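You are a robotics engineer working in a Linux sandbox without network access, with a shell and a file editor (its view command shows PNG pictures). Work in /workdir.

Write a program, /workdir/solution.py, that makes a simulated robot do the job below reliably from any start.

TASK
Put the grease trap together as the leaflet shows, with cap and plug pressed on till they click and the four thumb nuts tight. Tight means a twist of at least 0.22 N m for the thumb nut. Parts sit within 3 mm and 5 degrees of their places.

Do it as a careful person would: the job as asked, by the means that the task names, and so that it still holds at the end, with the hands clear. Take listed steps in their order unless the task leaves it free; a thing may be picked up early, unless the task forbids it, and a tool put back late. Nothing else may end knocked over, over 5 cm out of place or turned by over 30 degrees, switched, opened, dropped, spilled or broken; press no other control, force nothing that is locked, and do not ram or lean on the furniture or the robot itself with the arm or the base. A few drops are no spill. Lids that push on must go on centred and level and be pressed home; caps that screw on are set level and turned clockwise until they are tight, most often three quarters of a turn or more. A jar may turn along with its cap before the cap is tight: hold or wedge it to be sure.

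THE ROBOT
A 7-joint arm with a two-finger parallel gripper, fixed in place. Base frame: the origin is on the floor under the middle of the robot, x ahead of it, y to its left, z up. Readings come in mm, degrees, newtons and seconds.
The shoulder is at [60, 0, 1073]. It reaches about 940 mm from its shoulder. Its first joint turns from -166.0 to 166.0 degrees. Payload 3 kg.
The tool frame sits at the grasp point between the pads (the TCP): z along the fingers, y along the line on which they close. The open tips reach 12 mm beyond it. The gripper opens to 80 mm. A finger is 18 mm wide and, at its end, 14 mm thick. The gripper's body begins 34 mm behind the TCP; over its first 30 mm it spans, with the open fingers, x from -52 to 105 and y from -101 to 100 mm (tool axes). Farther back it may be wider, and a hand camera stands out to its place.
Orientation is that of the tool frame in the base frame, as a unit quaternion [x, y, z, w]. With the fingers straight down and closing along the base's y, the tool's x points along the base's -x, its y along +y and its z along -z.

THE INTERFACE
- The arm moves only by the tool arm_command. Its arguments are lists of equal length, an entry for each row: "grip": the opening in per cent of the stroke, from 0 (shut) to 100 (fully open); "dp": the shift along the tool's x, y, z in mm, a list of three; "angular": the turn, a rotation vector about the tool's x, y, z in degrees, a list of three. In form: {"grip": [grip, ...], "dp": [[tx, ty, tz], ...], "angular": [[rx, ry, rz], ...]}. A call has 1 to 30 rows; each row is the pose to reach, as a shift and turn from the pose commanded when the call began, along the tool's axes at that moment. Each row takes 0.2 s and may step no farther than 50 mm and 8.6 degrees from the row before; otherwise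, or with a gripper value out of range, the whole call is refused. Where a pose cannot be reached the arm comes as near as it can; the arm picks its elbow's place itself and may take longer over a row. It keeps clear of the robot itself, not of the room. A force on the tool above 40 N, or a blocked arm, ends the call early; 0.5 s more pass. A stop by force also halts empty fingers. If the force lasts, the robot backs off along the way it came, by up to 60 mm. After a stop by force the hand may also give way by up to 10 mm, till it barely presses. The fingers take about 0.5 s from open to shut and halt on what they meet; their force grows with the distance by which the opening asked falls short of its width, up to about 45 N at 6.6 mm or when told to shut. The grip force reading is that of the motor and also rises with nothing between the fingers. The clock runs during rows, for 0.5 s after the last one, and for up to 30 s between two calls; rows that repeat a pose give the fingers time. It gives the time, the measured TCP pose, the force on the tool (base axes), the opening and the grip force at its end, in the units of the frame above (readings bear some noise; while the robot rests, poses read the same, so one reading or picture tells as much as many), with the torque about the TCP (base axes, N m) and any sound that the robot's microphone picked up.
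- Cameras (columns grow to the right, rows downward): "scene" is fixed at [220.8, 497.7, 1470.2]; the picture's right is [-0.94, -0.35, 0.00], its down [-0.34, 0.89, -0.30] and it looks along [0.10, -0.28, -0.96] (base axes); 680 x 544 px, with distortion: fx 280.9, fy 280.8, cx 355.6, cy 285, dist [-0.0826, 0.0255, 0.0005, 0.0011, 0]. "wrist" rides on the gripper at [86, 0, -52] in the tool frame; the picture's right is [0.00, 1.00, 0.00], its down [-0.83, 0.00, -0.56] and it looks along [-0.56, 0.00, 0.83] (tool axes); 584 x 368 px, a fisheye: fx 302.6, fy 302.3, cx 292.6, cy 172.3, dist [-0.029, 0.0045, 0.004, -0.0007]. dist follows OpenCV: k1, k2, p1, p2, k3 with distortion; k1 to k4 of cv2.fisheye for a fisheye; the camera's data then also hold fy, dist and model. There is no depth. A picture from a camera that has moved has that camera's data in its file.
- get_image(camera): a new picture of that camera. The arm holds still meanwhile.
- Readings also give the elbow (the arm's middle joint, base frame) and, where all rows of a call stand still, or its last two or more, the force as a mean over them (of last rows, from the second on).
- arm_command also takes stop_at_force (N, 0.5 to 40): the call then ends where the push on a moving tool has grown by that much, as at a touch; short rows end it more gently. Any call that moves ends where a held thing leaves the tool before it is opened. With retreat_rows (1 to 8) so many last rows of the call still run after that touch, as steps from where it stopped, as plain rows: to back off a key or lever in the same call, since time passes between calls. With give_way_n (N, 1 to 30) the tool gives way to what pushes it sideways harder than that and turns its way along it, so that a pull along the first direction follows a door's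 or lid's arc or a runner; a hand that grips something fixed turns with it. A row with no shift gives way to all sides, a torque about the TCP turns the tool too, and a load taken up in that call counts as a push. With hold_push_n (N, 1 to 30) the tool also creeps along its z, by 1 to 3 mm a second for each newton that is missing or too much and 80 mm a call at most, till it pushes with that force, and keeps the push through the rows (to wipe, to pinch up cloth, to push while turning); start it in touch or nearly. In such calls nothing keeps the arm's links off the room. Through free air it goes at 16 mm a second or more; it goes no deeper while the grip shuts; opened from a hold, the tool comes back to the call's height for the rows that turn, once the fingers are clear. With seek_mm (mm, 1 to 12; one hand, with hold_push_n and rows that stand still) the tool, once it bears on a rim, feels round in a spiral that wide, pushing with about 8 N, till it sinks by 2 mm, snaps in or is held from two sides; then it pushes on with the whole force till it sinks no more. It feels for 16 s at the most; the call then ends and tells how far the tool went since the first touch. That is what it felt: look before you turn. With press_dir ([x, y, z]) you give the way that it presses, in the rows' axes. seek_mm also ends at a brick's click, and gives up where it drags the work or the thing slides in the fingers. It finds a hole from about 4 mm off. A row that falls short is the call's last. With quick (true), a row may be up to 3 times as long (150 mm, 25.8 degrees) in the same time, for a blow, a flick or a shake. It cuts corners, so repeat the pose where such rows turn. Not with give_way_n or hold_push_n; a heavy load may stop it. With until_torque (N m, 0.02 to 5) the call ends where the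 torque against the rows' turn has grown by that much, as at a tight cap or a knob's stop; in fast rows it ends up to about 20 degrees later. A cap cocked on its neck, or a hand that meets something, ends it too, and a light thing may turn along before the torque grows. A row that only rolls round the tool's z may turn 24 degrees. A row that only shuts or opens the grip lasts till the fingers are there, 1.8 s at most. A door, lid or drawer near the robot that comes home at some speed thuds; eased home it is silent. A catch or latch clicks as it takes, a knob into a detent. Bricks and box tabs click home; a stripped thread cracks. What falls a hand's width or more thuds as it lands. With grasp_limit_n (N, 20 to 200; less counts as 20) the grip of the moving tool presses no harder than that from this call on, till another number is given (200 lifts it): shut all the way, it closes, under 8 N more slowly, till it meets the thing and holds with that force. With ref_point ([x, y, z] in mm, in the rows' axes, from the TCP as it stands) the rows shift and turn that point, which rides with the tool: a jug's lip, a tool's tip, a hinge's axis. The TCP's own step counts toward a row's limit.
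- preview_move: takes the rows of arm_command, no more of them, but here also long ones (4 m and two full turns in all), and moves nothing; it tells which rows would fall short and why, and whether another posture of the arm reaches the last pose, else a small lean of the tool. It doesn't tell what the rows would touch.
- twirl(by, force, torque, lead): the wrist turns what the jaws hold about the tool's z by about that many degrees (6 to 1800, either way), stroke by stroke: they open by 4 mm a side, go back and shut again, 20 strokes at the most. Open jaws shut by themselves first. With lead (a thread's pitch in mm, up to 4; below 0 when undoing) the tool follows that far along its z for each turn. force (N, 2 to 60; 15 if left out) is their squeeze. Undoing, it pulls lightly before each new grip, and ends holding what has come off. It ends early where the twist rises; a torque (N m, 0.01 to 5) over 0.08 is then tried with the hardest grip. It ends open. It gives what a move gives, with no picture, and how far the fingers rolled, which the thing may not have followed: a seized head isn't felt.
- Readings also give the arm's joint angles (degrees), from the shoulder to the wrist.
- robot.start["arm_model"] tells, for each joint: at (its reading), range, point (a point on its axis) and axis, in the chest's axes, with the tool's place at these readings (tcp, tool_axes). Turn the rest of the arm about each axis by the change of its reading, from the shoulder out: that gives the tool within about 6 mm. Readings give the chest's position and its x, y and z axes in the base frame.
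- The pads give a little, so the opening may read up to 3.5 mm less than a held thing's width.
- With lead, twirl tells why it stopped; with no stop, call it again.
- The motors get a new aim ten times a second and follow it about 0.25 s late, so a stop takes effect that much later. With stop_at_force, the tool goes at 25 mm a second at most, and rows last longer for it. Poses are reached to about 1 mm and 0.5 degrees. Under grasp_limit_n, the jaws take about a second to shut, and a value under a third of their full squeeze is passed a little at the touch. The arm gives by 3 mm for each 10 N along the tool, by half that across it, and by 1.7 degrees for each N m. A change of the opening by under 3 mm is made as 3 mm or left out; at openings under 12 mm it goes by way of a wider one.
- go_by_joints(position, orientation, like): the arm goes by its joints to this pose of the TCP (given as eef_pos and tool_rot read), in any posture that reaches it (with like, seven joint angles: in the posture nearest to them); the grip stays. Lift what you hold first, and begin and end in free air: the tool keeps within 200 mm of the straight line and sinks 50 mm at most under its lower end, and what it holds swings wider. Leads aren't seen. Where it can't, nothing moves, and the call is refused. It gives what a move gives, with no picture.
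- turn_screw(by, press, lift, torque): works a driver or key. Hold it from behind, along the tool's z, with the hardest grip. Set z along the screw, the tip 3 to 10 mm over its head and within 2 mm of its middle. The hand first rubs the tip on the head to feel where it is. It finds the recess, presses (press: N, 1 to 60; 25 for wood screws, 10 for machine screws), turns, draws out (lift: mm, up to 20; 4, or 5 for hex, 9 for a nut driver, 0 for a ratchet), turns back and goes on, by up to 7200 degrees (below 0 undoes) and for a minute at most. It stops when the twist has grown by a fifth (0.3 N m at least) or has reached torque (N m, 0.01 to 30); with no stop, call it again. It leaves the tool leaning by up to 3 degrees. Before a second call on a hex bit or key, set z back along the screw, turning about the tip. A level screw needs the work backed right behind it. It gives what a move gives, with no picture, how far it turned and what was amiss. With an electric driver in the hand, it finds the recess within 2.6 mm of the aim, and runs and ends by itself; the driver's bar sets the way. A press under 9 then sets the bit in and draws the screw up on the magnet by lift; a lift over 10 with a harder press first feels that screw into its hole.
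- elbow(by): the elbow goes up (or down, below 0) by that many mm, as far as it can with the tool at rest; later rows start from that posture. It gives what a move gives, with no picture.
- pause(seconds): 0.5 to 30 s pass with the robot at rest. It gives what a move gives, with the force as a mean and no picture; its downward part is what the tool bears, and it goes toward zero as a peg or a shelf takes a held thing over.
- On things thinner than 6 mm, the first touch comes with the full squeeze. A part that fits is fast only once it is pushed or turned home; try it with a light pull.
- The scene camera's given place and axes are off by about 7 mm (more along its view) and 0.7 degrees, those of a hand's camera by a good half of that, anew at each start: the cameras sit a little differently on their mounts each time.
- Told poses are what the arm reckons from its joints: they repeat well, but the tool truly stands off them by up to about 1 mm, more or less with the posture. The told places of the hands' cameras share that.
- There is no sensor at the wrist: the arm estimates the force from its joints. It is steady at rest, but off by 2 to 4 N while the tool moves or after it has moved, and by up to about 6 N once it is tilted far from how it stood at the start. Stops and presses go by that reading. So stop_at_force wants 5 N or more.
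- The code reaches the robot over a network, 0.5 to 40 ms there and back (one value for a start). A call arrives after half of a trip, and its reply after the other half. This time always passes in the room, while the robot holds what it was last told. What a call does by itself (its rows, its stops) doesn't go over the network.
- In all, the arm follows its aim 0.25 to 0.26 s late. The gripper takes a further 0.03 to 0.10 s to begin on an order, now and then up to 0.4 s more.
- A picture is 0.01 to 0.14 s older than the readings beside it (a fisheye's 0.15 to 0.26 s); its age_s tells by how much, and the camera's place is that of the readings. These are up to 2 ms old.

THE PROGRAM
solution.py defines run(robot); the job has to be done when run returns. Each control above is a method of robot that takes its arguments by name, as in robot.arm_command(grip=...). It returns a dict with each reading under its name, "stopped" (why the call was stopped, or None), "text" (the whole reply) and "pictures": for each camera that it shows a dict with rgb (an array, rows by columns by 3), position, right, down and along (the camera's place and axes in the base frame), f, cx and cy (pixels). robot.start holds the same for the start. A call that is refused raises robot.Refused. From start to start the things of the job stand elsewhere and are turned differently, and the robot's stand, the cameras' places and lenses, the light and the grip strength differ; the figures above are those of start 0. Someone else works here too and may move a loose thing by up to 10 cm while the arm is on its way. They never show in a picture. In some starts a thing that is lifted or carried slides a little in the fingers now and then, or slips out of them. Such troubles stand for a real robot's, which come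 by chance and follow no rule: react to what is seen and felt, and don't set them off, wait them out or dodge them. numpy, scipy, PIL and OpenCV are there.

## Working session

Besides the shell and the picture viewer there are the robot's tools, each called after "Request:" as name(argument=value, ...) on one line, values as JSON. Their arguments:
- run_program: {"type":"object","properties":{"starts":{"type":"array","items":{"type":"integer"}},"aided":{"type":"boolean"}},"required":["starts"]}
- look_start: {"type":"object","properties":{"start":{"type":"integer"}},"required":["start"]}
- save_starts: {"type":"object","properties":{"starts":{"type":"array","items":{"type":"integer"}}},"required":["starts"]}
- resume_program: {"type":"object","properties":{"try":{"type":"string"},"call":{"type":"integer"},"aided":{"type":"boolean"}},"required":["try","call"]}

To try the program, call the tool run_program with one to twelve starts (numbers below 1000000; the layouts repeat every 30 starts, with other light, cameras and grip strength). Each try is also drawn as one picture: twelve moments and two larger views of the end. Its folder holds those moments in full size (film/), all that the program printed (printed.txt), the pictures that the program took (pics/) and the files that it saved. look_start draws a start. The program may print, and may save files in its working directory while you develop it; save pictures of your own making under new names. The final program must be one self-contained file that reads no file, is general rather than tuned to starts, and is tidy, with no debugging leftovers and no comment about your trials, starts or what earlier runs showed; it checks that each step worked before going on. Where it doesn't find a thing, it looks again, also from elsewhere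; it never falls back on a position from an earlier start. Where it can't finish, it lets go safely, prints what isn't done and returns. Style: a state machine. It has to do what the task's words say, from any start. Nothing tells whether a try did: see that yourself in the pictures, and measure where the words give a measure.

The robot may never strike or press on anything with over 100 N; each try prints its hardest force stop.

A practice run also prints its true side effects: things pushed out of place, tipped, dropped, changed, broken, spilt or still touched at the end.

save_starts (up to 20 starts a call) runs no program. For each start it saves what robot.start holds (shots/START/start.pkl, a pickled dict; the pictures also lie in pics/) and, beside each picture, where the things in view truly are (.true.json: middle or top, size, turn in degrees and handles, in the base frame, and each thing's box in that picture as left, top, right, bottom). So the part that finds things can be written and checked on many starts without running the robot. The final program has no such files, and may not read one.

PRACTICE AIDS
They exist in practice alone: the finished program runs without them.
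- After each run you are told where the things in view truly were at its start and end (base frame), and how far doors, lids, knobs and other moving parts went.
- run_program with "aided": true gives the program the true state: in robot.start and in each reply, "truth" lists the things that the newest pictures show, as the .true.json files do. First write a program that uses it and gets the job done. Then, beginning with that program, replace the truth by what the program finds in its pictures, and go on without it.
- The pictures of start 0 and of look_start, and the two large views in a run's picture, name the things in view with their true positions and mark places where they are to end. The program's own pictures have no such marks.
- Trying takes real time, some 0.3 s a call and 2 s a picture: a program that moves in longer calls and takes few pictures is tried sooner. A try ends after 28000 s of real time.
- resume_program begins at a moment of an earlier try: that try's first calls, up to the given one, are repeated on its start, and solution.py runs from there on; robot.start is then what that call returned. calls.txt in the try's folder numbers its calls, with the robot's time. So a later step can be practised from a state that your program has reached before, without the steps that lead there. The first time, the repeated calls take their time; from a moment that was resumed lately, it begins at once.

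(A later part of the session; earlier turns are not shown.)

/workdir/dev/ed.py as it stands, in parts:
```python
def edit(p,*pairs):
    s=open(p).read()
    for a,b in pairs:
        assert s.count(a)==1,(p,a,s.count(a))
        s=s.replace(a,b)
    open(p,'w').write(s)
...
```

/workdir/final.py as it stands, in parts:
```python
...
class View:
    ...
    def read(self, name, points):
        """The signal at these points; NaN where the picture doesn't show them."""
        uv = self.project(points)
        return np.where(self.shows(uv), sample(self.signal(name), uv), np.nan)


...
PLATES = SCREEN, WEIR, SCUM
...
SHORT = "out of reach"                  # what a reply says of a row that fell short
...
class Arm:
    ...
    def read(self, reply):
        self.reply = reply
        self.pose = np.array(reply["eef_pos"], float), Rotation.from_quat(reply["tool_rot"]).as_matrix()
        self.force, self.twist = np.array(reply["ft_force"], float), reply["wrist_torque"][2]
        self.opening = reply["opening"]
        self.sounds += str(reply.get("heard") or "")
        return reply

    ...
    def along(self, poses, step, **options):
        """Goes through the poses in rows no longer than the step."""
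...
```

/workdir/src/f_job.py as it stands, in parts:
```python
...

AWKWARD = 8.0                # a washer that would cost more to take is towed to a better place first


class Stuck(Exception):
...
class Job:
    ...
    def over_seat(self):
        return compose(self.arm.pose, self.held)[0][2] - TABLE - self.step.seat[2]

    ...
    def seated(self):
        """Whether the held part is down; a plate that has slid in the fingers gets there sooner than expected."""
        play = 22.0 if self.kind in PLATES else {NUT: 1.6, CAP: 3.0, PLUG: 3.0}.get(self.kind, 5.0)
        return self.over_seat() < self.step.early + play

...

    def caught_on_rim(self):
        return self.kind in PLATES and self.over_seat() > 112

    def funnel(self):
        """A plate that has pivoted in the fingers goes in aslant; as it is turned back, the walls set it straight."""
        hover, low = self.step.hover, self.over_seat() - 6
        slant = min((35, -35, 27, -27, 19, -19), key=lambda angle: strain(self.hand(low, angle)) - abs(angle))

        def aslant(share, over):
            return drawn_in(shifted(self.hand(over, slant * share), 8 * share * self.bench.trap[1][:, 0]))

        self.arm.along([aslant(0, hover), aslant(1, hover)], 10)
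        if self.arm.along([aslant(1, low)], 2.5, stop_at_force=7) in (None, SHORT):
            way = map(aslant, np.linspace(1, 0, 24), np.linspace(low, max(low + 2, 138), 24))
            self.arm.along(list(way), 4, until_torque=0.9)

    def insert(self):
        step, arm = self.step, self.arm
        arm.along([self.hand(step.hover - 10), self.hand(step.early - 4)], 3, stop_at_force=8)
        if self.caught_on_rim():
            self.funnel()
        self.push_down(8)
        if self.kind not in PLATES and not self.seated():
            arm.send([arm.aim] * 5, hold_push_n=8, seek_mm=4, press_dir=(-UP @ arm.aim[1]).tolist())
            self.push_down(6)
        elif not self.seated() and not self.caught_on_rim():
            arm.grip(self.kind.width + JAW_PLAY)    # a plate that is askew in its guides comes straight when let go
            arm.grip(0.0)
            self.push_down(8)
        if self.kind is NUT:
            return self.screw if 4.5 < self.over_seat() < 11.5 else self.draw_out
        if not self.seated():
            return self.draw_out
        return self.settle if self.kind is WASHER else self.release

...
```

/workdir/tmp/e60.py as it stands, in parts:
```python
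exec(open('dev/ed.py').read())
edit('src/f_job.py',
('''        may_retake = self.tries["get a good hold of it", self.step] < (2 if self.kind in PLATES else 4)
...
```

```bash
cd /workdir && for s in 210 211 214 220; do echo == $s; grep -E "along|insert|draw_out [sw]|lost [sw]|truth held|square|release|>>" runs/059_start$s/log.txt | cut -c1-150 | sed 's/stop_at_force/sf/; s/      //' | head -44; done | head -130
```

```text
== 210
truth held [ 1.5  0.1 69.7] 0 screen plate
square True moved [0. 0. 0.]
[104s c52 98r] insert screen plate 
along {'sf': 8} over 143.8 F [-0.2 -0.4  0.2] T [0.19, -0.2, 0.14] [0.22, -0.01, -0.11] stopped in row 18: the force o
along {} over 186.5 F [-0.8  0.1  0. ] T [0.22, -0.01, -0.11] [-0.08, -0.06, 0.1] None
along {'sf': 7} over 136.8 F [-0.4 -0.7 -0.8] T [-0.08, -0.06, 0.1] [0.14, -0.2, 0.09] None
along {'until_torque': 0.9} over 139.1 F [ 1.1 -2.6  0.1] T [0.14, -0.2, 0.09] [0.04, 0.06, 0.04] None
[126s c57 122r] draw_out screen plate over 114.7 F [-2.   2.7  0.2] xy [-0.9 -0.2]
truth held [-3.9  0.4 69.5] 4 screen plate
truth held [-3.7  0.1 69.9] 4 screen plate
square True moved [0. 0. 0.]
[137s c63 137r] insert screen plate 
along {'sf': 8} over 112.5 F [ 0.4 -3.  -2.9] T [0.19, -0.0, -0.01] [0.44, 0.05, 0.05] stopped in row 28: the force o
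along {} over 188.7 F [ 0.3 -0.6  0.1] T [0.44, 0.05, 0.05] [0.3, 0.04, -0.05] None
along {'sf': 7} over 108.2 F [ 0.1  0.4 -0.4] T [0.3, 0.04, -0.05] [0.09, -0.01, -0.05] None
along {'until_torque': 0.9} over 139.6 F [-0.9 -0.2 -1.1] T [0.09, -0.01, -0.05] [0.29, -0.11, 0.13] None
[164s c69 165r] draw_out screen plate over 117.7 F [-0.5  0.7  0.4] xy [-0.5 -0.2]
truth held [-4.1  0.2 69.3] 4 screen plate
truth held [-3.4  0.1 69. ] 4 screen plate
square True moved [0. 0. 0.]
[176s c75 179r] insert screen plate 
along {'sf': 8} over 116.5 F [ 0.2 -3.7 -1. ] T [0.14, -0.06, 0.18] [0.24, -0.18, 0.26] stopped in row 28: the force o
along {} over 187.6 F [ 0.1 -0.6  0.1] T [0.24, -0.18, 0.26] [0.04, 0.06, 0.33] None
along {'sf': 7} over 110.6 F [ 0.1 -0.2 -1.1] T [0.04, 0.06, 0.33] [0.13, -0.18, 0.3] None
along {'until_torque': 0.9} over 137.5 F [ 3.3  0.1 -0.9] T [0.13, -0.18, 0.3] [-0.11, -0.35, -0.12] None
[203s c81 204r] draw_out screen plate over 125.7 F [-2.2 -1.5  1. ] xy [ 1.4 -4.2]
truth held [-3.   0.3 69.2] 6 screen plate
truth held [-2.8  0.  69.5] 5 screen plate
square True moved [0. 0. 0.]
[214s c87 218r] insert screen plate 
along {'sf': 8} over 117.4 F [ 0.  -0.8 -1. ] T [0.14, 0.02, 0.2] [0.07, -0.02, -0.02] stopped in row 27: the force o
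along {} over 187.7 F [-0.4 -0.1 -0.8] T [0.07, -0.02, -0.02] [0.09, 0.03, 0.03] None
along {'sf': 7} over 112.3 F [1.  0.1 0. ] T [0.09, 0.03, 0.03] [0.12, -0.1, 0.34] None
along {'until_torque': 0.9} over 138.5 F [ 0.5 -1.4 -0.2] T [0.12, -0.1, 0.34] [0.3, -0.21, 0.02] None
[243s c93 245r] draw_out screen plate over 116.2 F [-1.2 -0.1  0.8] xy [-0.5  0.1]
truth held [-4.1  0.6 69.2] 4 screen plate
truth held [-3.4 -0.6 68.9] 4 screen plate
square True moved [0. 0. 0.]
[254s c99 259r] insert screen plate 
along {'sf': 8} over 114.6 F [-0.3 -1.9 -0.8] T [0.23, -0.07, 0.35] [0.43, -0.18, 0.18] stopped in row 29: the force o
along {} over 187.5 F [ 0.5 -1.2 -0.4] T [0.43, -0.18, 0.18] [0.17, -0.03, -0.02] None
along {'sf': 7} over 109.2 F [-0.1 -1.2 -0.5] T [0.17, -0.03, -0.02] [0.37, 0.12, 0.21] None
along {'until_torque': 0.9} over 138.3 F [-0.4 -0.3 -1.1] T [0.37, 0.12, 0.21] [0.05, 0.01, 0.12] None
[282s c105 287r] draw_out screen plate over 116.7 F [-1.7  2.3 -0.4] xy [-0.2 -0. ]
== 211
truth held [ 0.5 -0.1 69.6] 1 screen plate
square True moved [0. 0. 0.]
[153s c88 148r] insert screen plate 
along {'sf': 8} over 143.6 F [ 1.4  0.4 -0.8] T [-0.1, 0.1, -0.07] [-0.26, 0.11, -0.05] stopped in row 18: the force o
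along {} over 186.6 F [ 0.   0.4 -2.5] T [-0.26, 0.11, -0.05] [-0.12, -0.13, -0.1] None
along {'sf': 7} over 137.6 F [-0.1 -1.3 -1.7] T [-0.12, -0.13, -0.1] [0.03, -0.15, 0.0] None
along {'until_torque': 0.9} over 142.0 F [1.4 3.7 1.9] T [0.03, -0.15, 0.0] [0.32, -0.1, -0.02] None
[177s c95 175r] lost screen plate at [284.4 633.3 984.3] local [-46.1 -51.  244.3]
>> 217.1 [ 357.6  632.4 1074.1] [ 2.   0.2 -1.4] open 0.0 ['stopped in row 13: the held thing left the tool; the commanded pose is now the measu
[217s c113 204r] lost weir plate at [ 357.6  632.4 1074.1] local [  6.2  -0.6 334.1]
truth held [-0.6  0.5 69.6] 0 weir plate
square True moved [0. 0. 0.]
[273s c144 248r] insert weir plate 
along {'sf': 8} over 143.6 F [1.2 0.1 0.1] T [0.06, 0.02, 0.0] [0.04, 0.03, -0.13] stopped in row 19: the force o
along {} over 186.3 F [ 1.1  0.1 -3. ] T [0.04, 0.03, -0.13] [-0.07, 0.1, -0.04] None
along {'sf': 7} over 137.5 F [ 1.4 -0.6 -2. ] T [-0.07, 0.1, -0.04] [-0.04, 0.04, -0.09] None
along {'until_torque': 0.9} over 138.8 F [-0.2 -2.  -1.6] T [-0.04, 0.04, -0.09] [-0.35, 0.02, 0.01] None
[295s c149 271r] draw_out weir plate over 113.6 F [-1.8 -1.  -0.7] xy [-2.8 -0.6]
truth held [ 5.1 -0.1 68.9] 15 weir plate
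truth held [ 4.3  0.1 69. ] 4 weir plate
square True moved [0. 0. 0.]
[302s c155 281r] insert weir plate 
along {'sf': 8} over 117.6 F [ 0.8 -4.7 -0.8] T [0.18, -0.15, -0.04] [-0.06, 0.07, -0.1] stopped in row 27: the force o
along {} over 186.8 F [ 0.4  0.8 -1.3] T [-0.06, 0.07, -0.1] [-0.19, -0.08, -0.06] None
along {'sf': 7} over 111.8 F [-0.8  0.1 -0.6] T [-0.19, -0.08, -0.06] [-0.14, -0.18, -0.08] None
along {'until_torque': 0.9} over 138.1 F [-0.4 -1.  -2.4] T [-0.14, -0.18, -0.08] [0.13, -0.18, -0.12] None
[328s c161 310r] draw_out weir plate over 118.0 F [-0.7 -1.  -1.4] xy [0.2 0.1]
truth held [ 3.4  0.6 69.4] 16 weir plate
truth held [ 3.   0.2 69. ] 4 weir plate
square True moved [-36.3  -0.1   5.1]
[337s c168 321r] insert weir plate 
along {'sf': 8} over 120.2 F [-0.2 -0.9 -2.8] T [-0.26, -0.08, -0.08] [0.01, -0.11, 0.03] stopped in row 27: the force o
along {} over 186.7 F [-0.2 -1.5 -1.7] T [0.01, -0.11, 0.03] [0.09, -0.08, -0.03] None
along {'sf': 7} over 114.9 F [0.1 0.5 0.4] T [0.09, -0.08, -0.03] [-0.26, -0.21, 0.08] None
along {'until_torque': 0.9} over 137.4 F [ 1.4 -0.7 -3.1] T [-0.26, -0.21, 0.08] [-0.01, 0.08, -0.04] None
[362s c174 347r] draw_out weir plate over 120.7 F [ 0.7  1.3 -0.4] xy [0.6 0. ]
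truth held [-13.7   0.   73.2] 17 weir plate
truth held [-13.8   0.3  73.5] 21 weir plate
square True moved [0. 0. 0.]
[369s c180 356r] insert weir plate 
along {'sf': 8} over 119.9 F [ 0.7 -0.6 -1.4] T [0.04, -0.14, -0.02] [-0.09, 0.01, -0.08] stopped in row 27: the force o
along {} over 186.3 F [-0.6 -0.2 -1.7] T [-0.09, 0.01, -0.08] [-0.09, -0.17, -0.19] None
along {'sf': 7} over 114.0 F [-1.   1.8  0.8] T [-0.09, -0.17, -0.19] [-0.25, -0.36, 0.0] None
along {'until_torque': 0.9} over 137.5 F [ 0.6  0.3 -2.3] T [-0.25, -0.36, 0.0] [-0.07, -0.11, 0.0] None
== 214
truth held [-0.6 -0.5 69.2] 0 screen plate
square True moved [0. 0. 0.]
[186s c106 150r] insert screen plate 
along {'sf': 8} over 143.7 F [-1.3 -0.6  0.1] T [-0.07, -0.04, -0.05] [-0.05, -0.25, 0.03] stopped in row 18: the force o
along {} over 186.7 F [ 0.1 -1.3 -1.5] T [-0.05, -0.25, 0.03] [0.03, -0.13, 0.03] None
along {'sf': 7} over 137.7 F [-1.1 -0.1 -1.5] T [0.03, -0.13, 0.03] [-0.04, -0.18, 0.04] None
along {'until_torque': 0.9} over 139.5 F [ 0.   1.  -0.5] T [-0.04, -0.18, 0.04] [0.32, -0.26, -0.15] None
[207s c111 174r] draw_out screen plate over 115.7 F [ 0.1  0.9 -2.2] xy [ 1.4 -0.2]
truth held [ 4.3 -0.8 70.6] 4 screen plate
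truth held [ 4.6 -0.5 70.9] 4 screen plate
square True moved [ 0.1  0.1 19.5]
[216s c117 185r] insert screen plate 
along {'sf': 8} over 94.2 F [-0.7  1.4 -3.2] T [0.07, -0.1, -0.15] [0.05, -0.09, 0.16] stopped in row 5: the force on
>> 226.2 [303.2 658.6 992.9] [-1.  -0.6 -0.1] open 16.1 ['heard: thud']
[227s c122 196r] lost screen plate at [303.2 658.6 992.8] local [-45.2 -23.9 252.8]
truth held [ 0.2  0.1 70. ] 1 weir plate
square True moved [0. 0. 0.]
[272s c142 229r] insert weir plate 
along {'sf': 8} over 143.2 F [ 0.3 -1.   0.3] T [0.11, -0.18, 0.0] [0.03, -0.22, 0.0] stopped in row 18: the force o
along {} over 186.8 F [ 0.1 -0.9 -1.4] T [0.03, -0.22, 0.0] [0.1, -0.09, -0.06] None
along {'sf': 7} over 136.4 F [-0.9 -0.9 -0.5] T [0.1, -0.09, -0.06] [-0.07, -0.25, 0.01] None
along {'until_torque': 0.9} over 138.8 F [-0.8 -2.3 -2.7] T [-0.07, -0.25, 0.01] [-0.26, -0.18, -0.06] None
[294s c147 251r] draw_out weir plate over 116.8 F [-1.3  0.1 -0.6] xy [-1.2 -0.3]
truth held [ 4.5  0.3 69.1] 4 weir plate
truth held [ 4.4  0.5 69.9] 3 weir plate
square True moved [0. 0. 0.]
[301s c153 260r] insert weir plate 
along {'sf': 8} over 114.8 F [ 0.2 -4.7  0.8] T [0.08, -0.29, 0.14] [0.08, -0.01, -0.01] stopped in row 28: the force o
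along {} over 186.8 F [-0.4 -0.6 -0.7] T [0.08, -0.01, -0.01] [-0.09, -0.15, -0.06] None
along {'sf': 7} over 108.5 F [-0.2 -1.3 -0.1] T [-0.09, -0.15, -0.06] [0.13, -0.12, 0.16] None
along {'until_torque': 0.9} over 137.9 F [-1.1 -1.6 -1.5] T [0.13, -0.12, 0.16] [0.08, -0.25, -0.18] None
[327s c159 286r] draw_out weir plate over 118.1 F [-1.8 -1.6 -0.7] xy [1.  0.3]
truth held [ 4.4 -0.  69.9] 5 weir plate
truth held [ 4.1  0.  69.6] 5 weir plate
square True moved [0. 0. 0.]
[334s c165 295r] insert weir plate 
along {'sf': 8} over 116.3 F [-1.1 -1.1  0. ] T [-0.0, -0.18, 0.01] [0.11, -0.25, 0.06] stopped in row 27: the force o
along {} over 187.3 F [-0.6 -0.9 -0.6] T [0.11, -0.25, 0.06] [0.1, -0.23, -0.04] None
along {'sf': 7} over 110.7 F [ 0.3 -1.6 -0.9] T [0.1, -0.23, -0.04] [0.08, -0.04, 0.08] None
```

```bash
cd /workdir && grep -hE "lost [sw]" runs/059_start2{11,14,20}/log.txt | cut -c1-110; cat > tmp/e61.py <<'EOF'
exec(open('dev/ed.py').read())
edit('src/f_job.py',
('''    def caught_on_rim(self):
        return self.kind in PLATES and self.over_seat() > 112

''',''),
('''        if self.arm.along([aslant(1, low)], 2.5, stop_at_force=7) in (None, SHORT):
            way = map(aslant, np.linspace(1, 0, 24), np.linspace(low, max(low + 2, 138), 24))
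            self.arm.along(list(way), 4, until_torque=0.9)
''','''        if self.arm.along([aslant(1, low)], 2.5, stop_at_force=7) not in (None, SHORT):
            return False
        way = map(aslant, np.linspace(1, 0, 24), np.linspace(low, max(low + 2, 138), 24))
        return self.arm.along(list(way), 4, until_torque=0.9) in (None, SHORT)
'''),
('''        if self.caught_on_rim():
            self.funnel()
''','''        touch, in_guides = self.over_seat(), IN_GUIDES
        if self.kind in PLATES and touch > in_guides and self.funnel():
            in_guides = max(in_guides, touch - 22)
'''),
('''        elif not self.seated() and not self.caught_on_rim():
''','''        elif not self.seated() and self.over_seat() < in_guides:
'''),
('''is towed to a better place first
''','''is towed to a better place first
IN_GUIDES = 112.0            # a plate that is no higher over its seat is past the rim, however it hangs in the fingers
'''))
EOF
python3 tmp/e61.py; sh dev/mk.sh; python3 dev/lint.py; grep -n "def funnel" -A36 src/f_job.py
```

```text
[177s c95 175r] lost screen plate at [284.4 633.3 984.3] local [-46.1 -51.  244.3]
[217s c113 204r] lost weir plate at [ 357.6  632.4 1074.1] local [  6.2  -0.6 334.1]
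[227s c122 196r] lost screen plate at [303.2 658.6 992.8] local [-45.2 -23.9 252.8]
[576s c252 563r] lost scum plate at [396.9 605.4 975.9] local [ 58.6   4.5 235.9]
[150s c67 139r] lost screen plate at [490.9 522.5 982.3] local [-46.3 -36.6 242.3]
[224s c95 203r] lost weir plate at [518.1 476.3 982.3] local [  5.8 -50.1 242.3]
[293s c125 263r] lost scum plate at [575.4 459.  985.2] local [ 58.1 -22.1 245.2]
undefined set()
unused set()
lines 2147 long 0
470:    def funnel(self):
471-        """A plate that has pivoted in the fingers goes in aslant; as it is turned back, the walls set it straight."""
472-        hover, low = self.step.hover, self.over_seat() - 6
473-        slant = min((35, -35, 27, -27, 19, -19), key=lambda angle: strain(self.hand(low, angle)) - abs(angle))
474-
475-        def aslant(share, over):
476-            return drawn_in(shifted(self.hand(over, slant * share), 8 * share * self.bench.trap[1][:, 0]))
477-
478-        self.arm.along([aslant(0, hover), aslant(1, hover)], 10)
479-        if self.arm.along([aslant(1, low)], 2.5, stop_at_force=7) not in (None, SHORT):
480-            return False
481-        way = map(aslant, np.linspace(1, 0, 24), np.linspace(low, max(low + 2, 138), 24))
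482-        return self.arm.along(list(way), 4, until_torque=0.9) in (None, SHORT)
483-
484-    def insert(self):
485-        step, arm = self.step, self.arm
486-        arm.along([self.hand(step.hover - 10), self.hand(step.early - 4)], 3, stop_at_force=8)
487-        touch, in_guides = self.over_seat(), IN_GUIDES
488-        if self.kind in PLATES and touch > in_guides and self.funnel():
489-            in_guides = max(in_guides, touch - 22)
490-        self.push_down(8)
491-        if self.kind not in PLATES and not self.seated():
492-            arm.send([arm.aim] * 5, hold_push_n=8, seek_mm=4, press_dir=(-UP @ arm.aim[1]).tolist())
493-            self.push_down(6)
494-        elif not self.seated() and self.over_seat() < in_guides:
495-            arm.grip(self.kind.width + JAW_PLAY)    # a plate that is askew in its guides comes straight when let go
496-            arm.grip(0.0)
497-            self.push_down(8)
498-        if self.kind is NUT:
499-            return self.screw if 4.5 < self.over_seat() < 11.5 else self.draw_out
500-        if not self.seated():
501-            return self.draw_out
502-        return self.settle if self.kind is WASHER else self.release
503-
504-    def settle(self):
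505-        """Feels for the ten corners of a washer's rim; turns one to 45 degrees on the lid, where it lies firmly."""
506-        arm, washer = self.arm, shifted(compose(self.arm.pose, self.held), UP * 0.5)
```

Request:
run_program(starts=[235,236,237,238,239,240,241,242,243,244,245,246], aided=true)

```text
start 235: the program ran to its end; ended at 1563 s after 791 calls; force stops 0; side effects: none; picture: runs/060_start235/film.png
truly, at the start (base frame, mm): grease trap middle [626.0, 453.0, 828.0], turned -130.0 degrees; screen plate middle [845.0, 299.0, 817.0], turned -22.0 degrees; weir plate middle [816.0, 229.0, 817.0], turned -22.0 degrees; scum plate middle [830.0, 264.0, 817.0], turned -22.0 degrees; strainer basket middle [676.0, 177.0, 779.0], turned 55.0 degrees; dip pipe middle [767.0, 83.0, 799.0], turned 124.0 degrees; trap lid middle [232.0, 639.0, 756.0], turned 121.0 degrees; nylon washer middle [530.0, 143.0, 744.0], turned -148.0 degrees; nylon washer middle [496.0, 195.0, 744.0], turned -15.0 degrees; nylon washer middle [594.0, 138.0, 744.0], turned 145.0 degrees; nylon washer middle [495.0, 262.0, 744.0], turned 131.0 degrees; pipe cap middle [617.0, 86.0, 753.0], turned 129.0 degrees; sampling plug middle [729.0, -22.0, 752.0], turned 98.0 degrees; thumb nut middle [366.0, 464.0, 753.0], turned -32.0 degrees; thumb nut middle [383.0, 351.0, 753.0], turned 165.0 degrees; thumb nut middle [400.0, 264.0, 753.0], turned -80.0 degrees
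truly, at the end (base frame, mm): grease trap middle [627.0, 450.0, 828.0], turned -130.0 degrees; trap lid middle [628.0, 450.0, 908.0], turned -130.0 degrees; nylon washer middle [651.0, 326.0, 901.0], turned -126.0 degrees; nylon washer middle [605.0, 574.0, 901.0], turned 23.0 degrees; nylon washer middle [755.0, 448.0, 901.0], turned 168.0 degrees; sampling plug middle [684.0, 517.0, 903.0], turned 135.0 degrees; thumb nut middle [754.0, 448.0, 919.0], turned -28.0 degrees; thumb nut middle [501.0, 452.0, 919.0], turned -42.0 degrees; thumb nut middle [604.0, 574.0, 919.0], turned 82.0 degrees; thumb nut middle [651.0, 325.0, 919.0], turned -140.0 degrees; plate stand middle [830.0, 264.0, 758.0], turned -22.0 degrees
SUMMARY 2795 r 1563.1 s  left 0

start 236: the program ran to its end; ended at 1581 s after 763 calls; force stops 0; side effects: none; picture: runs/060_start236/film.png
truly, at the start (base frame, mm): grease trap middle [372.0, 541.0, 828.0], turned -47.0 degrees; screen plate middle [631.0, 403.0, 817.0], turned -35.0 degrees; weir plate middle [587.0, 341.0, 817.0], turned -35.0 degrees; scum plate middle [609.0, 372.0, 817.0], turned -35.0 degrees; strainer basket middle [516.0, 265.0, 779.0], turned 44.0 degrees; dip pipe middle [549.0, 116.0, 799.0], turned -99.0 degrees; trap lid middle [60.0, 689.0, 756.0], turned 47.0 degrees; nylon washer middle [683.0, 194.0, 744.0], turned -150.0 degrees; nylon washer middle [317.0, 382.0, 744.0], turned 173.0 degrees; nylon washer middle [171.0, 404.0, 744.0], turned 28.0 degrees; nylon washer middle [635.0, 593.0, 744.0], turned -107.0 degrees; pipe cap middle [476.0, 153.0, 753.0], turned -117.0 degrees; sampling plug middle [411.0, 230.0, 752.0], turned 142.0 degrees; thumb nut middle [108.0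, 484.0, 753.0], turned -7.0 degrees; thumb nut middle [232.0, 423.0, 753.0], turned 109.0 degrees; thumb nut middle [195.0, 503.0, 753.0], turned -53.0 degrees
truly, at the end (base frame, mm): grease trap middle [372.0, 541.0, 828.0], turned -47.0 degrees; trap lid middle [371.0, 541.0, 908.0], turned -47.0 degrees; nylon washer middle [355.0, 415.0, 901.0], turned -110.0 degrees; nylon washer middle [497.0, 550.0, 901.0], turned -163.0 degrees; nylon washer middle [246.0, 532.0, 901.0], turned -147.0 degrees; sampling plug middle [311.0, 605.0, 903.0], turned 179.0 degrees; thumb nut middle [389.0, 667.0, 919.0], turned 128.0 degrees; thumb nut middle [355.0, 416.0, 919.0], turned -93.0 degrees; thumb nut middle [245.0, 533.0, 919.0], turned 126.0 degrees; thumb nut middle [498.0, 550.0, 919.0], turned 66.0 degrees
SUMMARY 2596 r 1580.8 s tow:dip left 0

start 237: the program ran to its end; ended at 1562 s after 782 calls; force stops 0; side effects: none; picture: runs/060_start237/film.png
truly, at the start (base frame, mm): grease trap middle [389.0, 601.0, 828.0], turned -45.0 degrees; screen plate middle [709.0, 488.0, 817.0], turned -69.0 degrees; weir plate middle [638.0, 461.0, 817.0], turned -69.0 degrees; scum plate middle [674.0, 475.0, 817.0], turned -69.0 degrees; strainer basket middle [512.0, 325.0, 779.0], turned 57.0 degrees; dip pipe middle [671.0, 269.0, 799.0], turned 149.0 degrees; trap lid middle [61.0, 834.0, 756.0], turned 137.0 degrees; nylon washer middle [267.0, 444.0, 744.0], turned -156.0 degrees; nylon washer middle [298.0, 490.0, 744.0], turned 64.0 degrees; nylon washer middle [157.0, 503.0, 744.0], turned -78.0 degrees; nylon washer middle [393.0, 376.0, 744.0], turned 134.0 degrees; pipe cap middle [485.0, 214.0, 753.0], turned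 169.0 degrees; sampling plug middle [394.0, 267.0, 752.0], turned 3.0 degrees; thumb nut middle [110.0, 619.0, 753.0], turned -9.0 degrees; thumb nut middle [204.0, 541.0, 753.0], turned -38.0 degrees; thumb nut middle [233.0, 489.0, 753.0], turned 135.0 degrees
truly, at the end (base frame, mm): grease trap middle [388.0, 600.0, 828.0], turned -45.0 degrees; trap lid middle [388.0, 601.0, 908.0], turned -45.0 degrees; nylon washer middle [514.0, 613.0, 901.0], turned -162.0 degrees; nylon washer middle [262.0, 588.0, 901.0], turned 110.0 degrees; nylon washer middle [376.0, 475.0, 901.0], turned -89.0 degrees; nylon washer middle [400.0, 726.0, 901.0], turned 164.0 degrees; sampling plug middle [326.0, 663.0, 903.0], turned 38.0 degrees; thumb nut middle [262.0, 587.0, 919.0], turned 101.0 degrees; thumb nut middle [514.0, 613.0, 919.0], turned 129.0 degrees; thumb nut middle [400.0, 726.0, 919.0], turned 173.0 degrees; thumb nut middle [375.0, 474.0, 919.0], turned 55.0 degrees
SUMMARY 2602 r 1562.2 s back_off:basket left 0

start 238: the program ran to its end; ended at 1596 s after 780 calls; force stops 0; side effects: none; picture: runs/060_start238/film.png
truly, at the start (base frame, mm): grease trap middle [360.0, 624.0, 828.0], turned -44.0 degrees; screen plate middle [714.0, 528.0, 817.0], turned -38.0 degrees; weir plate middle [667.0, 468.0, 817.0], turned -38.0 degrees; scum plate middle [690.0, 498.0, 817.0], turned -38.0 degrees; strainer basket middle [501.0, 383.0, 779.0], turned 54.0 degrees; dip pipe middle [367.0, 368.0, 799.0], turned -101.0 degrees; trap lid middle [55.0, 843.0, 756.0], turned 2.0 degrees; nylon washer middle [511.0, 184.0, 744.0], turned 160.0 degrees; nylon washer middle [448.0, 301.0, 744.0], turned 178.0 degrees; nylon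 washer middle [284.0, 472.0, 744.0], turned 102.0 degrees; nylon washer middle [463.0, 233.0, 744.0], turned -134.0 degrees; pipe cap middle [560.0, 239.0, 753.0], turned 131.0 degrees; sampling plug middle [245.0, 401.0, 752.0], turned -30.0 degrees; thumb nut middle [96.0, 563.0, 753.0], turned 18.0 degrees; thumb nut middle [210.0, 529.0, 753.0], turned -162.0 degrees; thumb nut middle [172.0, 581.0, 753.0], turned -29.0 degrees
truly, at the end (base frame, mm): grease trap middle [361.0, 623.0, 828.0], turned -44.0 degrees; trap lid middle [361.0, 624.0, 908.0], turned -44.0 degrees; nylon washer middle [486.0, 638.0, 901.0], turned -161.0 degrees; nylon washer middle [371.0, 750.0, 901.0], turned -159.0 degrees; nylon washer middle [236.0, 609.0, 901.0], turned -180.0 degrees; nylon washer middle [351.0, 498.0, 901.0], turned -106.0 degrees; sampling plug middle [298.0, 685.0, 903.0], turned -24.0 degrees; thumb nut middle [371.0, 750.0, 919.0], turned 39.0 degrees; thumb nut middle [350.0, 497.0, 919.0], turned -2.0 degrees; thumb nut middle [486.0, 638.0, 919.0], turned -24.0 degrees; thumb nut middle [235.0, 608.0, 919.0], turned 37.0 degrees
SUMMARY 2791 r 1596.4 s  left 0

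start 239: the program ran to its end; ended at 1502 s after 722 calls; force stops 0; side effects: none; picture: runs/060_start239/film.png
truly, at the start (base frame, mm): grease trap middle [707.0, 102.0, 828.0], turned -90.0 degrees; screen plate middle [809.0, -163.0, 817.0], turned -91.0 degrees; weir plate middle [733.0, -163.0, 817.0], turned -91.0 degrees; scum plate middle [771.0, -163.0, 817.0], turned -91.0 degrees; strainer basket middle [607.0, -204.0, 779.0], turned -17.0 degrees; dip pipe middle [662.0, -348.0, 799.0], turned 14.0 degrees; trap lid middle [635.0, 490.0, 756.0], turned -11.0 degrees; nylon washer middle [614.0, 318.0, 744.0], turned 17.0 degrees; nylon washer middle [487.0, -9.0, 744.0], turned -96.0 degrees; nylon washer middle [529.0, 44.0, 744.0], turned 153.0 degrees; nylon washer middle [487.0, 106.0, 744.0], turned 178.0 degrees; pipe cap middle [489.0, -251.0, 753.0], turned -84.0 degrees; sampling plug middle [505.0, -175.0, 752.0], turned 87.0 degrees; thumb nut middle [491.0, 310.0, 753.0], turned -28.0 degrees; thumb nut middle [530.0, 211.0, 753.0], turned -152.0 degrees; thumb nut middle [552.0, 117.0, 753.0], turned -69.0 degrees
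truly, at the end (base frame, mm): grease trap middle [708.0, 103.0, 828.0], turned -90.0 degrees; trap lid middle [707.0, 103.0, 908.0], turned -90.0 degrees; nylon washer middle [610.0, 183.0, 901.0], turned 100.0 degrees; nylon washer middle [805.0, 24.0, 901.0], turned -62.0 degrees; nylon washer middle [610.0, 22.0, 901.0], turned 153.0 degrees; nylon washer middle [805.0, 184.0, 901.0], turned -172.0 degrees; sampling plug middle [707.0, 191.0, 903.0], turned 135.0 degrees; thumb nut middle [806.0, 183.0, 919.0], turned 99.0 degrees; thumb nut middle [806.0, 23.0, 919.0], turned -5.0 degrees; thumb nut middle [610.0, 183.0, 919.0], turned 102.0 degrees; thumb nut middle [610.0, 23.0, 919.0], turned 77.0 degrees
SUMMARY 2561 r 1502.4 s  left 0

start 240: the program ran to its end; ended at 1541 s after 754 calls; force stops 0; side effects: none; picture: runs/060_start240/film.png
truly, at the start (base frame, mm): grease trap middle [511.0, 556.0, 828.0], turned -133.0 degrees; screen plate middle [717.0, 416.0, 817.0], turned -22.0 degrees; weir plate middle [689.0, 345.0, 817.0], turned -22.0 degrees; scum plate middle [703.0, 381.0, 817.0], turned -22.0 degrees; strainer basket middle [568.0, 256.0, 779.0], turned -161.0 degrees; dip pipe middle [394.0, 214.0, 799.0], turned -39.0 degrees; trap lid middle [154.0, 715.0, 756.0], turned -143.0 degrees; nylon washer middle [272.0, 575.0, 744.0], turned 125.0 degrees; nylon washer middle [354.0, 346.0, 744.0], turned 147.0 degrees; nylon washer middle [183.0, 435.0, 744.0], turned 64.0 degrees; nylon washer middle [513.0, 96.0, 744.0], turned -177.0 degrees; pipe cap middle [445.0, 327.0, 753.0], turned 159.0 degrees; sampling plug middle [701.0, 203.0, 752.0], turned 93.0 degrees; thumb nut middle [112.0, 477.0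, 753.0], turned 78.0 degrees; thumb nut middle [261.0, 456.0, 753.0], turned 142.0 degrees; thumb nut middle [338.0, 432.0, 753.0], turned -30.0 degrees
truly, at the end (base frame, mm): grease trap middle [509.0, 557.0, 828.0], turned -133.0 degrees; trap lid middle [509.0, 557.0, 908.0], turned -134.0 degrees; nylon washer middle [493.0, 682.0, 901.0], turned 166.0 degrees; nylon washer middle [634.0, 548.0, 901.0], turned 37.0 degrees; nylon washer middle [383.0, 566.0, 901.0], turned -125.0 degrees; sampling plug middle [570.0, 620.0, 903.0], turned 121.0 degrees; thumb nut middle [493.0, 683.0, 919.0], turned 85.0 degrees; thumb nut middle [635.0, 548.0, 919.0], turned -91.0 degrees; thumb nut middle [383.0, 566.0, 919.0], turned 153.0 degrees; thumb nut middle [525.0, 432.0, 919.0], turned 74.0 degrees; grease trap leaflet middle [365.0, 906.0, 873.0], turned -43.0 degrees
SUMMARY 2704 r 1541.4 s  left 0

start 241: the program ran to its end; ended at 1899 s after 919 calls; force stops 0; side effects: none; picture: runs/060_start241/film.png
truly, at the start (base frame, mm): grease trap middle [354.0, 636.0, 828.0], turned -45.0 degrees; screen plate middle [718.0, 501.0, 817.0], turned -73.0 degrees; weir plate middle [645.0, 479.0, 817.0], turned -73.0 degrees; scum plate middle [681.0, 490.0, 817.0], turned -73.0 degrees; strainer basket middle [501.0, 409.0, 779.0], turned 32.0 degrees; dip pipe middle [566.0, 279.0, 799.0], turned 105.0 degrees; trap lid middle [80.0, 815.0, 756.0], turned -133.0 degrees; nylon washer middle [269.0, 430.0, 744.0], turned -48.0 degrees; nylon washer middle [260.0, 499.0, 744.0], turned 144.0 degrees; nylon washer middle [472.0, 195.0, 744.0], turned 153.0 degrees; pipe cap middle [422.0, 332.0, 753.0], turned 152.0 degrees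; sampling plug middle [331.0, 340.0, 752.0], turned 136.0 degrees; thumb nut middle [91.0, 597.0, 753.0], turned -105.0 degrees; thumb nut middle [194.0, 575.0, 753.0], turned 105.0 degrees; thumb nut middle [157.0, 522.0, 753.0], turned 157.0 degrees; thumb nut middle [320.0, 456.0, 753.0], turned -140.0 degrees
truly, at the end (base frame, mm): grease trap middle [353.0, 636.0, 828.0], turned -45.0 degrees; screen plate middle [716.0, 505.0, 832.0], turned -74.0 degrees; trap lid middle [353.0, 637.0, 908.0], turned -45.0 degrees; nylon washer middle [228.0, 624.0, 901.0], turned -162.0 degrees; nylon washer middle [341.0, 511.0, 901.0], turned -162.0 degrees; nylon washer middle [479.0, 649.0, 901.0], turned -55.0 degrees; sampling plug middle [291.0, 699.0, 903.0], turned 166.0 degrees; thumb nut middle [366.0, 762.0, 919.0], turned -108.0 degrees; thumb nut middle [479.0, 649.0, 919.0], turned -127.0 degrees; thumb nut middle [340.0, 510.0, 919.0], turned -66.0 degrees; thumb nut middle [227.0, 624.0, 919.0], turned 41.0 degrees
SUMMARY 2905 r 1899.3 s search:screen draw_out:screen draw_out:screen draw_out:screen draw_out:screen draw_out:screen draw_out:screen draw_out:screen STUCK:Stuck('6 attempts to seat it have failed') tow:dip tow:dip back_off:plug left 0

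start 242: the program ran to its end; ended at 1814 s after 911 calls; force stops 0; side effects: none; picture: runs/060_start242/film.png
truly, at the start (base frame, mm): grease trap middle [424.0, 636.0, 828.0], turned -45.0 degrees; screen plate middle [721.0, 481.0, 817.0], turned -68.0 degrees; weir plate middle [651.0, 452.0, 817.0], turned -68.0 degrees; scum plate middle [686.0, 467.0, 817.0], turned -68.0 degrees; strainer basket middle [570.0, 350.0, 779.0], turned 53.0 degrees; dip pipe middle [383.0, 376.0, 799.0], turned -51.0 degrees; trap lid middle [184.0, 848.0, 756.0], turned -137.0 degrees; nylon washer middle [237.0, 528.0, 744.0], turned 179.0 degrees; nylon washer middle [298.0, 555.0, 744.0], turned 51.0 degrees; nylon washer middle [156.0, 630.0, 744.0], turned -117.0 degrees; nylon washer middle [389.0, 462.0, 744.0], turned 145.0 degrees; pipe cap middle [450.0, 311.0, 753.0], turned 109.0 degrees; sampling plug middle [643.0, 217.0, 752.0], turned 142.0 degrees; thumb nut middle [217.0, 593.0, 753.0], turned -46.0 degrees; thumb nut middle [64.0, 664.0, 753.0], turned 107.0 degrees; thumb nut middle [307.0, 466.0, 753.0], turned -31.0 degrees
truly, at the end (base frame, mm): grease trap middle [424.0, 638.0, 828.0], turned -46.0 degrees; trap lid middle [423.0, 639.0, 908.0], turned -46.0 degrees; nylon washer middle [409.0, 513.0, 901.0], turned 164.0 degrees; nylon washer middle [549.0, 649.0, 901.0], turned 70.0 degrees; nylon washer middle [298.0, 628.0, 901.0], turned 177.0 degrees; sampling plug middle [361.0, 702.0, 903.0], turned -174.0 degrees; thumb nut middle [550.0, 649.0, 919.0], turned -149.0 degrees; thumb nut middle [438.0, 764.0, 919.0], turned 91.0 degrees; thumb nut middle [409.0, 513.0, 919.0], turned 115.0 degrees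; thumb nut middle [297.0, 627.0, 919.0], turned 79.0 degrees
SUMMARY 3139 r 1814.5 s set_down:thumb set_down:thumb set_down:thumb left 0

start 243: the program ran to its end; ended at 2262 s after 1086 calls; force stops 0; side effects: none; picture: runs/060_start243/film.png
truly, at the start (base frame, mm): grease trap middle [546.0, 510.0, 828.0], turned -136.0 degrees; screen plate middle [752.0, 322.0, 817.0], turned -48.0 degrees; weir plate middle [696.0, 271.0, 817.0], turned -48.0 degrees; scum plate middle [724.0, 296.0, 817.0], turned -48.0 degrees; strainer basket middle [594.0, 249.0, 779.0], turned 48.0 degrees; dip pipe middle [636.0, 36.0, 799.0], turned -96.0 degrees; trap lid middle [197.0, 735.0, 756.0], turned -126.0 degrees; nylon washer middle [385.0, 377.0, 744.0], turned 48.0 degrees; nylon washer middle [648.0, 117.0, 744.0], turned 162.0 degrees; nylon washer middle [504.0, 164.0, 744.0], turned 105.0 degrees; nylon washer middle [572.0, 152.0, 744.0], turned 42.0 degrees; pipe cap middle [390.0, 295.0, 753.0], turned 132.0 degrees; sampling plug middle [472.0, 225.0, 752.0], turned -7.0 degrees; thumb nut middle [113.0, 538.0, 753.0], turned -149.0 degrees; thumb nut middle [278.0, 566.0, 753.0], turned -108.0 degrees; thumb nut middle [241.0, 501.0, 753.0], turned 104.0 degrees
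truly, at the end (base frame, mm): grease trap middle [546.0, 510.0, 828.0], turned -136.0 degrees; trap lid middle [547.0, 511.0, 908.0], turned -136.0 degrees; nylon washer middle [421.0, 526.0, 901.0], turned 70.0 degrees; nylon washer middle [671.0, 495.0, 901.0], turned -163.0 degrees; nylon washer middle [537.0, 636.0, 901.0], turned 160.0 degrees; pipe cap middle [390.0, 295.0, 753.0], turned 132.0 degrees; sampling plug middle [611.0, 572.0, 903.0], turned 11.0 degrees; thumb nut middle [536.0, 636.0, 919.0], turned -29.0 degrees; thumb nut middle [672.0, 494.0, 919.0], turned -149.0 degrees; thumb nut middle [421.0, 526.0, 919.0], turned -76.0 degrees
SUMMARY 3321 r 2262.3 s lost:scum retake:scum search:scum STUCK:Stuck('30 attempts to find it have failed') retake:dip search:dip search:dip search:dip STUCK:Stuck('18 attempts to follow a faint sighting have failed') left 0

start 244: the program ran to its end; ended at 1577 s after 781 calls; force stops 0; side effects: none; picture: runs/060_start244/film.png
truly, at the start (base frame, mm): grease trap middle [352.0, 644.0, 828.0], turned -45.0 degrees; screen plate middle [681.0, 507.0, 817.0], turned -16.0 degrees; weir plate middle [660.0, 434.0, 817.0], turned -16.0 degrees; scum plate middle [670.0, 470.0, 817.0], turned -16.0 degrees; strainer basket middle [495.0, 370.0, 779.0], turned 148.0 degrees; dip pipe middle [637.0, 275.0, 799.0], turned -125.0 degrees; trap lid middle [19.0, 797.0, 756.0], turned -37.0 degrees; nylon washer middle [201.0, 531.0, 744.0], turned -136.0 degrees; nylon washer middle [310.0, 387.0, 744.0], turned -51.0 degrees; nylon washer middle [138.0, 625.0, 744.0], turned -75.0 degrees; nylon washer middle [279.0, 510.0, 744.0], turned 114.0 degrees; pipe cap middle [527.0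, 225.0, 753.0], turned -178.0 degrees; sampling plug middle [333.0, 318.0, 752.0], turned -174.0 degrees; thumb nut middle [209.0, 848.0, 753.0], turned -121.0 degrees; thumb nut middle [126.0, 552.0, 753.0], turned 109.0 degrees; thumb nut middle [312.0, 458.0, 753.0], turned -60.0 degrees
truly, at the end (base frame, mm): grease trap middle [353.0, 645.0, 828.0], turned -44.0 degrees; trap lid middle [352.0, 646.0, 908.0], turned -44.0 degrees; nylon washer middle [364.0, 772.0, 901.0], turned -163.0 degrees; nylon washer middle [342.0, 520.0, 901.0], turned -35.0 degrees; nylon washer middle [478.0, 660.0, 901.0], turned -38.0 degrees; nylon washer middle [228.0, 632.0, 901.0], turned 144.0 degrees; sampling plug middle [289.0, 708.0, 903.0], turned -150.0 degrees; thumb nut middle [227.0, 631.0, 919.0], turned -93.0 degrees; thumb nut middle [364.0, 771.0, 919.0], turned 104.0 degrees; thumb nut middle [478.0, 659.0, 919.0], turned 38.0 degrees; thumb nut middle [341.0, 519.0, 919.0], turned -104.0 degrees
SUMMARY 2746 r 1577.2 s set_down:thumb left 0

start 245: the program ran to its end; ended at 1694 s after 812 calls; force stops 0; side effects: none; picture: runs/060_start245/film.png
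truly, at the start (base frame, mm): grease trap middle [504.0, 494.0, 828.0], turned -46.0 degrees; screen plate middle [827.0, 379.0, 817.0], turned -27.0 degrees; weir plate middle [793.0, 311.0, 817.0], turned -27.0 degrees; scum plate middle [810.0, 345.0, 817.0], turned -27.0 degrees; strainer basket middle [672.0, 220.0, 779.0], turned 97.0 degrees; dip pipe middle [589.0, 123.0, 799.0], turned -57.0 degrees; trap lid middle [182.0, 725.0, 756.0], turned -172.0 degrees; nylon washer middle [311.0, 381.0, 744.0], turned -46.0 degrees; nylon washer middle [402.0, 248.0, 744.0], turned -99.0 degrees; nylon washer middle [517.0, 154.0, 744.0], turned 47.0 degrees; nylon washer middle [254.0, 391.0, 744.0], turned -145.0 degrees; pipe cap middle [724.0, 98.0, 753.0], turned -54.0 degrees; sampling plug middle [494.0, 231.0, 752.0], turned 90.0 degrees; thumb nut middle [274.0, 496.0, 753.0], turned 95.0 degrees; thumb nut middle [291.0, 430.0, 753.0], turned 135.0 degrees; thumb nut middle [362.0, 404.0, 753.0], turned -155.0 degrees
truly, at the end (base frame, mm): grease trap middle [504.0, 494.0, 828.0], turned -46.0 degrees; scum plate middle [572.0, 647.0, 785.0], turned 150.0 degrees; trap lid middle [504.0, 493.0, 908.0], turned -46.0 degrees; nylon washer middle [378.0, 483.0, 901.0], turned -36.0 degrees; nylon washer middle [520.0, 619.0, 901.0], turned -72.0 degrees; nylon washer middle [489.0, 368.0, 901.0], turned 71.0 degrees; nylon washer middle [630.0, 504.0, 901.0], turned -147.0 degrees; sampling plug middle [443.0, 557.0, 903.0], turned 133.0 degrees; thumb nut middle [519.0, 619.0, 919.0], turned -78.0 degrees; thumb nut middle [630.0, 504.0, 919.0], turned 7.0 degrees; thumb nut middle [378.0, 483.0, 919.0], turned -52.0 degrees
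SUMMARY 2722 r 1694.4 s lost:scum retake:scum search:scum STUCK:Stuck("the arm's way is blocked") set_down:washer left 0

start 246: the program ran to its end; ended at 1837 s after 849 calls; force stops 0; side effects: none; picture: runs/060_start246/film.png
truly, at the start (base frame, mm): grease trap middle [460.0, 460.0, 828.0], turned -45.0 degrees; screen plate middle [776.0, 273.0, 817.0], turned -49.0 degrees; weir plate middle [718.0, 223.0, 817.0], turned -49.0 degrees; scum plate middle [747.0, 248.0, 817.0], turned -49.0 degrees; strainer basket middle [593.0, 203.0, 779.0], turned 41.0 degrees; dip pipe middle [560.0, 98.0, 799.0], turned -68.0 degrees; trap lid middle [150.0, 703.0, 756.0], turned -116.0 degrees; nylon washer middle [280.0, 320.0, 744.0], turned 134.0 degrees; nylon washer middle [298.0, 365.0, 744.0], turned 28.0 degrees; nylon washer middle [386.0, 330.0, 744.0], turned 153.0 degrees; nylon washer middle [697.0, 407.0, 744.0], turned 38.0 degrees; pipe cap middle [650.0, 60.0, 753.0], turned -43.0 degrees; sampling plug middle [399.0, 170.0, 752.0], turned -50.0 degrees; thumb nut middle [276.0, 417.0, 753.0], turned 124.0 degrees; thumb nut middle [317.0, 280.0, 753.0], turned 23.0 degrees; thumb nut middle [451.0, 248.0, 753.0], turned 142.0 degrees
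truly, at the end (base frame, mm): grease trap middle [460.0, 460.0, 828.0], turned -45.0 degrees; trap lid middle [460.0, 460.0, 908.0], turned -45.0 degrees; nylon washer middle [164.0, -27.0, 50.0], turned 18.0 degrees; nylon washer middle [586.0, 472.0, 901.0], turned 162.0 degrees; nylon washer middle [448.0, 334.0, 901.0], turned -37.0 degrees; sampling plug middle [397.0, 522.0, 903.0], turned -3.0 degrees; thumb nut middle [586.0, 473.0, 919.0], turned -78.0 degrees; thumb nut middle [473.0, 586.0, 919.0], turned -178.0 degrees; thumb nut middle [150.0, 703.0, 753.0], turned 172.0 degrees; thumb nut middle [447.0, 334.0, 919.0], turned -144.0 degrees; grease trap leaflet middle [467.0, 827.0, 873.0], turned -47.0 degrees
SUMMARY 3018 r 1837.0 s lost:washer search:washer back_off:washer search:washer search:washer back_off:washer STUCK:Stuck('18 attempts to follow a faint sighting have failed') step_back:thumb retake:washer STUCK:Stuck('18 attempts to follow a faint sighting have failed') step_back:thumb retake:washer STUCK:Stuck('18 attempts to follow a faint sighting have failed') left 5
```

```bash
cd /workdir; grep -n -m1 "" runs/060_start241/log.txt; awk '/\] find screen/,/Not finished/' runs/060_start241/log.txt | grep -vE "noted|track_trap|view sup|look v0[0-9]*_search|truth screen" | cut -c1-190 | head -60
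```

```text
1:[0s c1 0r] survey  
[52s c38 99r] find screen plate 
[52s c38 99r] search screen plate 
[108s c69 162r] find screen plate 
    look v027_find [ 662.   457.7 1040.2] spin -0 err [-0.6 -0.   0.2] q3 -4.8
      truth weir plate [645.0, 479.0, 817.0] tilt 0 local [317.3  95.8  77. ]
      truth scum plate [681.0, 490.0, 817.0] tilt 0 local [334.9 129.   77. ]
    look v028_find [ 712.8  413.5 1040.6] spin 95 err [ 0.2 -0.3  0.6] q3 8.4
      truth weir plate [645.0, 479.0, 817.0] tilt 0 local [317.3  95.8  77. ]
      truth scum plate [681.0, 490.0, 817.0] tilt 0 local [334.9 129.   77. ]
      fit_part confirm [717.1 501.3 748. ] tilt 0 [-0.2  0.1  0.   0.   0.  -0.1] sup 0.77 shown 1.00
[116s c73 171r] approach screen plate at [717.1 501.3 748. ] tilt 0 pitch 8 roll 0 off -45 slant 0 swerve 0 aside False spin 73 room 7
    look v029_approach [728.6 457.9 928.9] spin 72 err [-0.3  0.6 -0.1] q3 9.0
      truth weir plate [645.0, 479.0, 817.0] tilt 0 local [317.3  95.8  77. ]
      truth scum plate [681.0, 490.0, 817.0] tilt 0 local [334.9 129.   77. ]
      fit_part approach [717.3 501.5 748. ] tilt 0 [-0.1  0.2  0.   0.   0.  -0. ] sup 0.76 shown 1.00
[126s c76 180r] take screen plate 
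[137s c80 192r] bring screen plate held [-26.2  -0.  136.2] open 4.0 F [-0.3  0.5 -1. ]
    look v030_bring [ 288.   637.3 1066.4] spin -25 err [-0.6  0.4  0.2] q3 6.9
      truth held [ 0.4 -0.4 68.9] 0 screen plate
[143s c83 200r] insert screen plate 
[164s c88 227r] draw_out screen plate over 135.4 F [-0.5  0.6  1.3] xy [0.1 0.2]
    look v031_draw_out [ 322.9  571.9 1092.7] spin -0 err [-0.5 -0.3 -0.1] q3 9.4
      truth held [ 5.1 -0.7 76.9] 8 screen plate
      truth weir plate [645.0, 479.0, 817.0] tilt 0 local [317.5  96.   77. ]
      truth scum plate [681.0, 490.0, 817.0] tilt 0 local [335.2 129.3  77. ]
[167s c91 233r] bring screen plate held [-29.7   0.1 144.8] open 4.0 F [-0.2 -0.3 -1.2]
    look v032_bring [ 286.   634.5 1074.4] spin -25 err [-0.6 -0.1 -0.3] q3 9.2
      truth held [ 4.5 -0.5 77.1] 0 screen plate
[170s c94 237r] insert screen plate 
[191s c99 262r] draw_out screen plate over 135.1 F [0.5 0.4 0.7] xy [-0.4 -0. ]
    look v033_draw_out [ 323.9  571.7 1092.5] spin -0 err [ 0.1 -0.5 -0.3] q3 11.4
      truth held [ 4.4  0.  77.3] 8 screen plate
      truth weir plate [645.0, 479.0, 817.0] tilt 0 local [317.2  95.9  77. ]
      truth scum plate [681.0, 490.0, 817.0] tilt 0 local [334.8 129.1  77. ]
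[194s c102 268r] bring screen plate held [-29.7   0.1 144.8] open 4.0 F [-2.4  0.8 -1.3]
    look v034_bring [ 286.3  634.7 1074.5] spin -26 err [-0.  -0.1 -0.2] q3 11.1
      truth held [ 4.6 -0.4 77.2] 1 screen plate
[197s c105 273r] insert screen plate 
[218s c110 299r] draw_out screen plate over 135.2 F [-1.6 -0.8  0.2] xy [-0.8  0. ]
    look v035_draw_out [ 324.   572.1 1092.6] spin 0 err [ 0.2 -0.1 -0.2] q3 13.1
      truth held [ 5.  -0.4 77.2] 9 screen plate
      truth weir plate [645.0, 479.0, 817.0] tilt 0 local [317.3  95.7  77. ]
      truth scum plate [681.0, 490.0, 817.0] tilt 0 local [334.9 128.9  77. ]
[221s c113 305r] bring screen plate held [-29.7   0.1 144.8] open 4.0 F [-1.6  0.1 -0.9]
    look v036_bring [ 286.3  634.6 1074. ] spin -25 err [ 0.2  0.1 -0.7] q3 12.6
      truth held [ 4.5 -0.3 76.7] 1 screen plate
[224s c116 311r] insert screen plate 
[245s c121 336r] draw_out screen plate over 135.3 F [-0.9 -1.4  0.3] xy [ 0.1 -0.4]
    look v037_draw_out [ 323.1  572.6 1092.9] spin -0 err [-0.3  0.3  0.1] q3 14.4
      truth held [ 5.   0.1 76.9] 9 screen plate
      truth weir plate [645.0, 479.0, 817.0] tilt 0 local [317.3  96.7  77. ]
      truth scum plate [681.0, 490.0, 817.0] tilt 0 local [334.9 129.9  77. ]
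[249s c124 342r] bring screen plate held [-29.7   0.1 144.8] open 4.0 F [-1.   0.4 -0.3]
    look v038_bring [ 286.2  635.  1074.3] spin -26 err [ 0.1  0.4 -0.4] q3 13.8
      truth held [ 4.6 -0.4 77.5] 1 screen plate
[252s c127 347r] insert screen plate 
[272s c132 373r] draw_out screen plate over 134.9 F [-1.5 -0.8  0.2] xy [-0.3 -0.1]
    look v039_draw_out [ 323.1  571.8 1092.4] spin -0 err [-0.6 -0.6 -0.4] q3 15.5
      truth held [ 5.5 -0.7 76.4] 9 screen plate
      truth weir plate [645.0, 479.0, 817.0] tilt 0 local [317.2  96.2  77. ]
```

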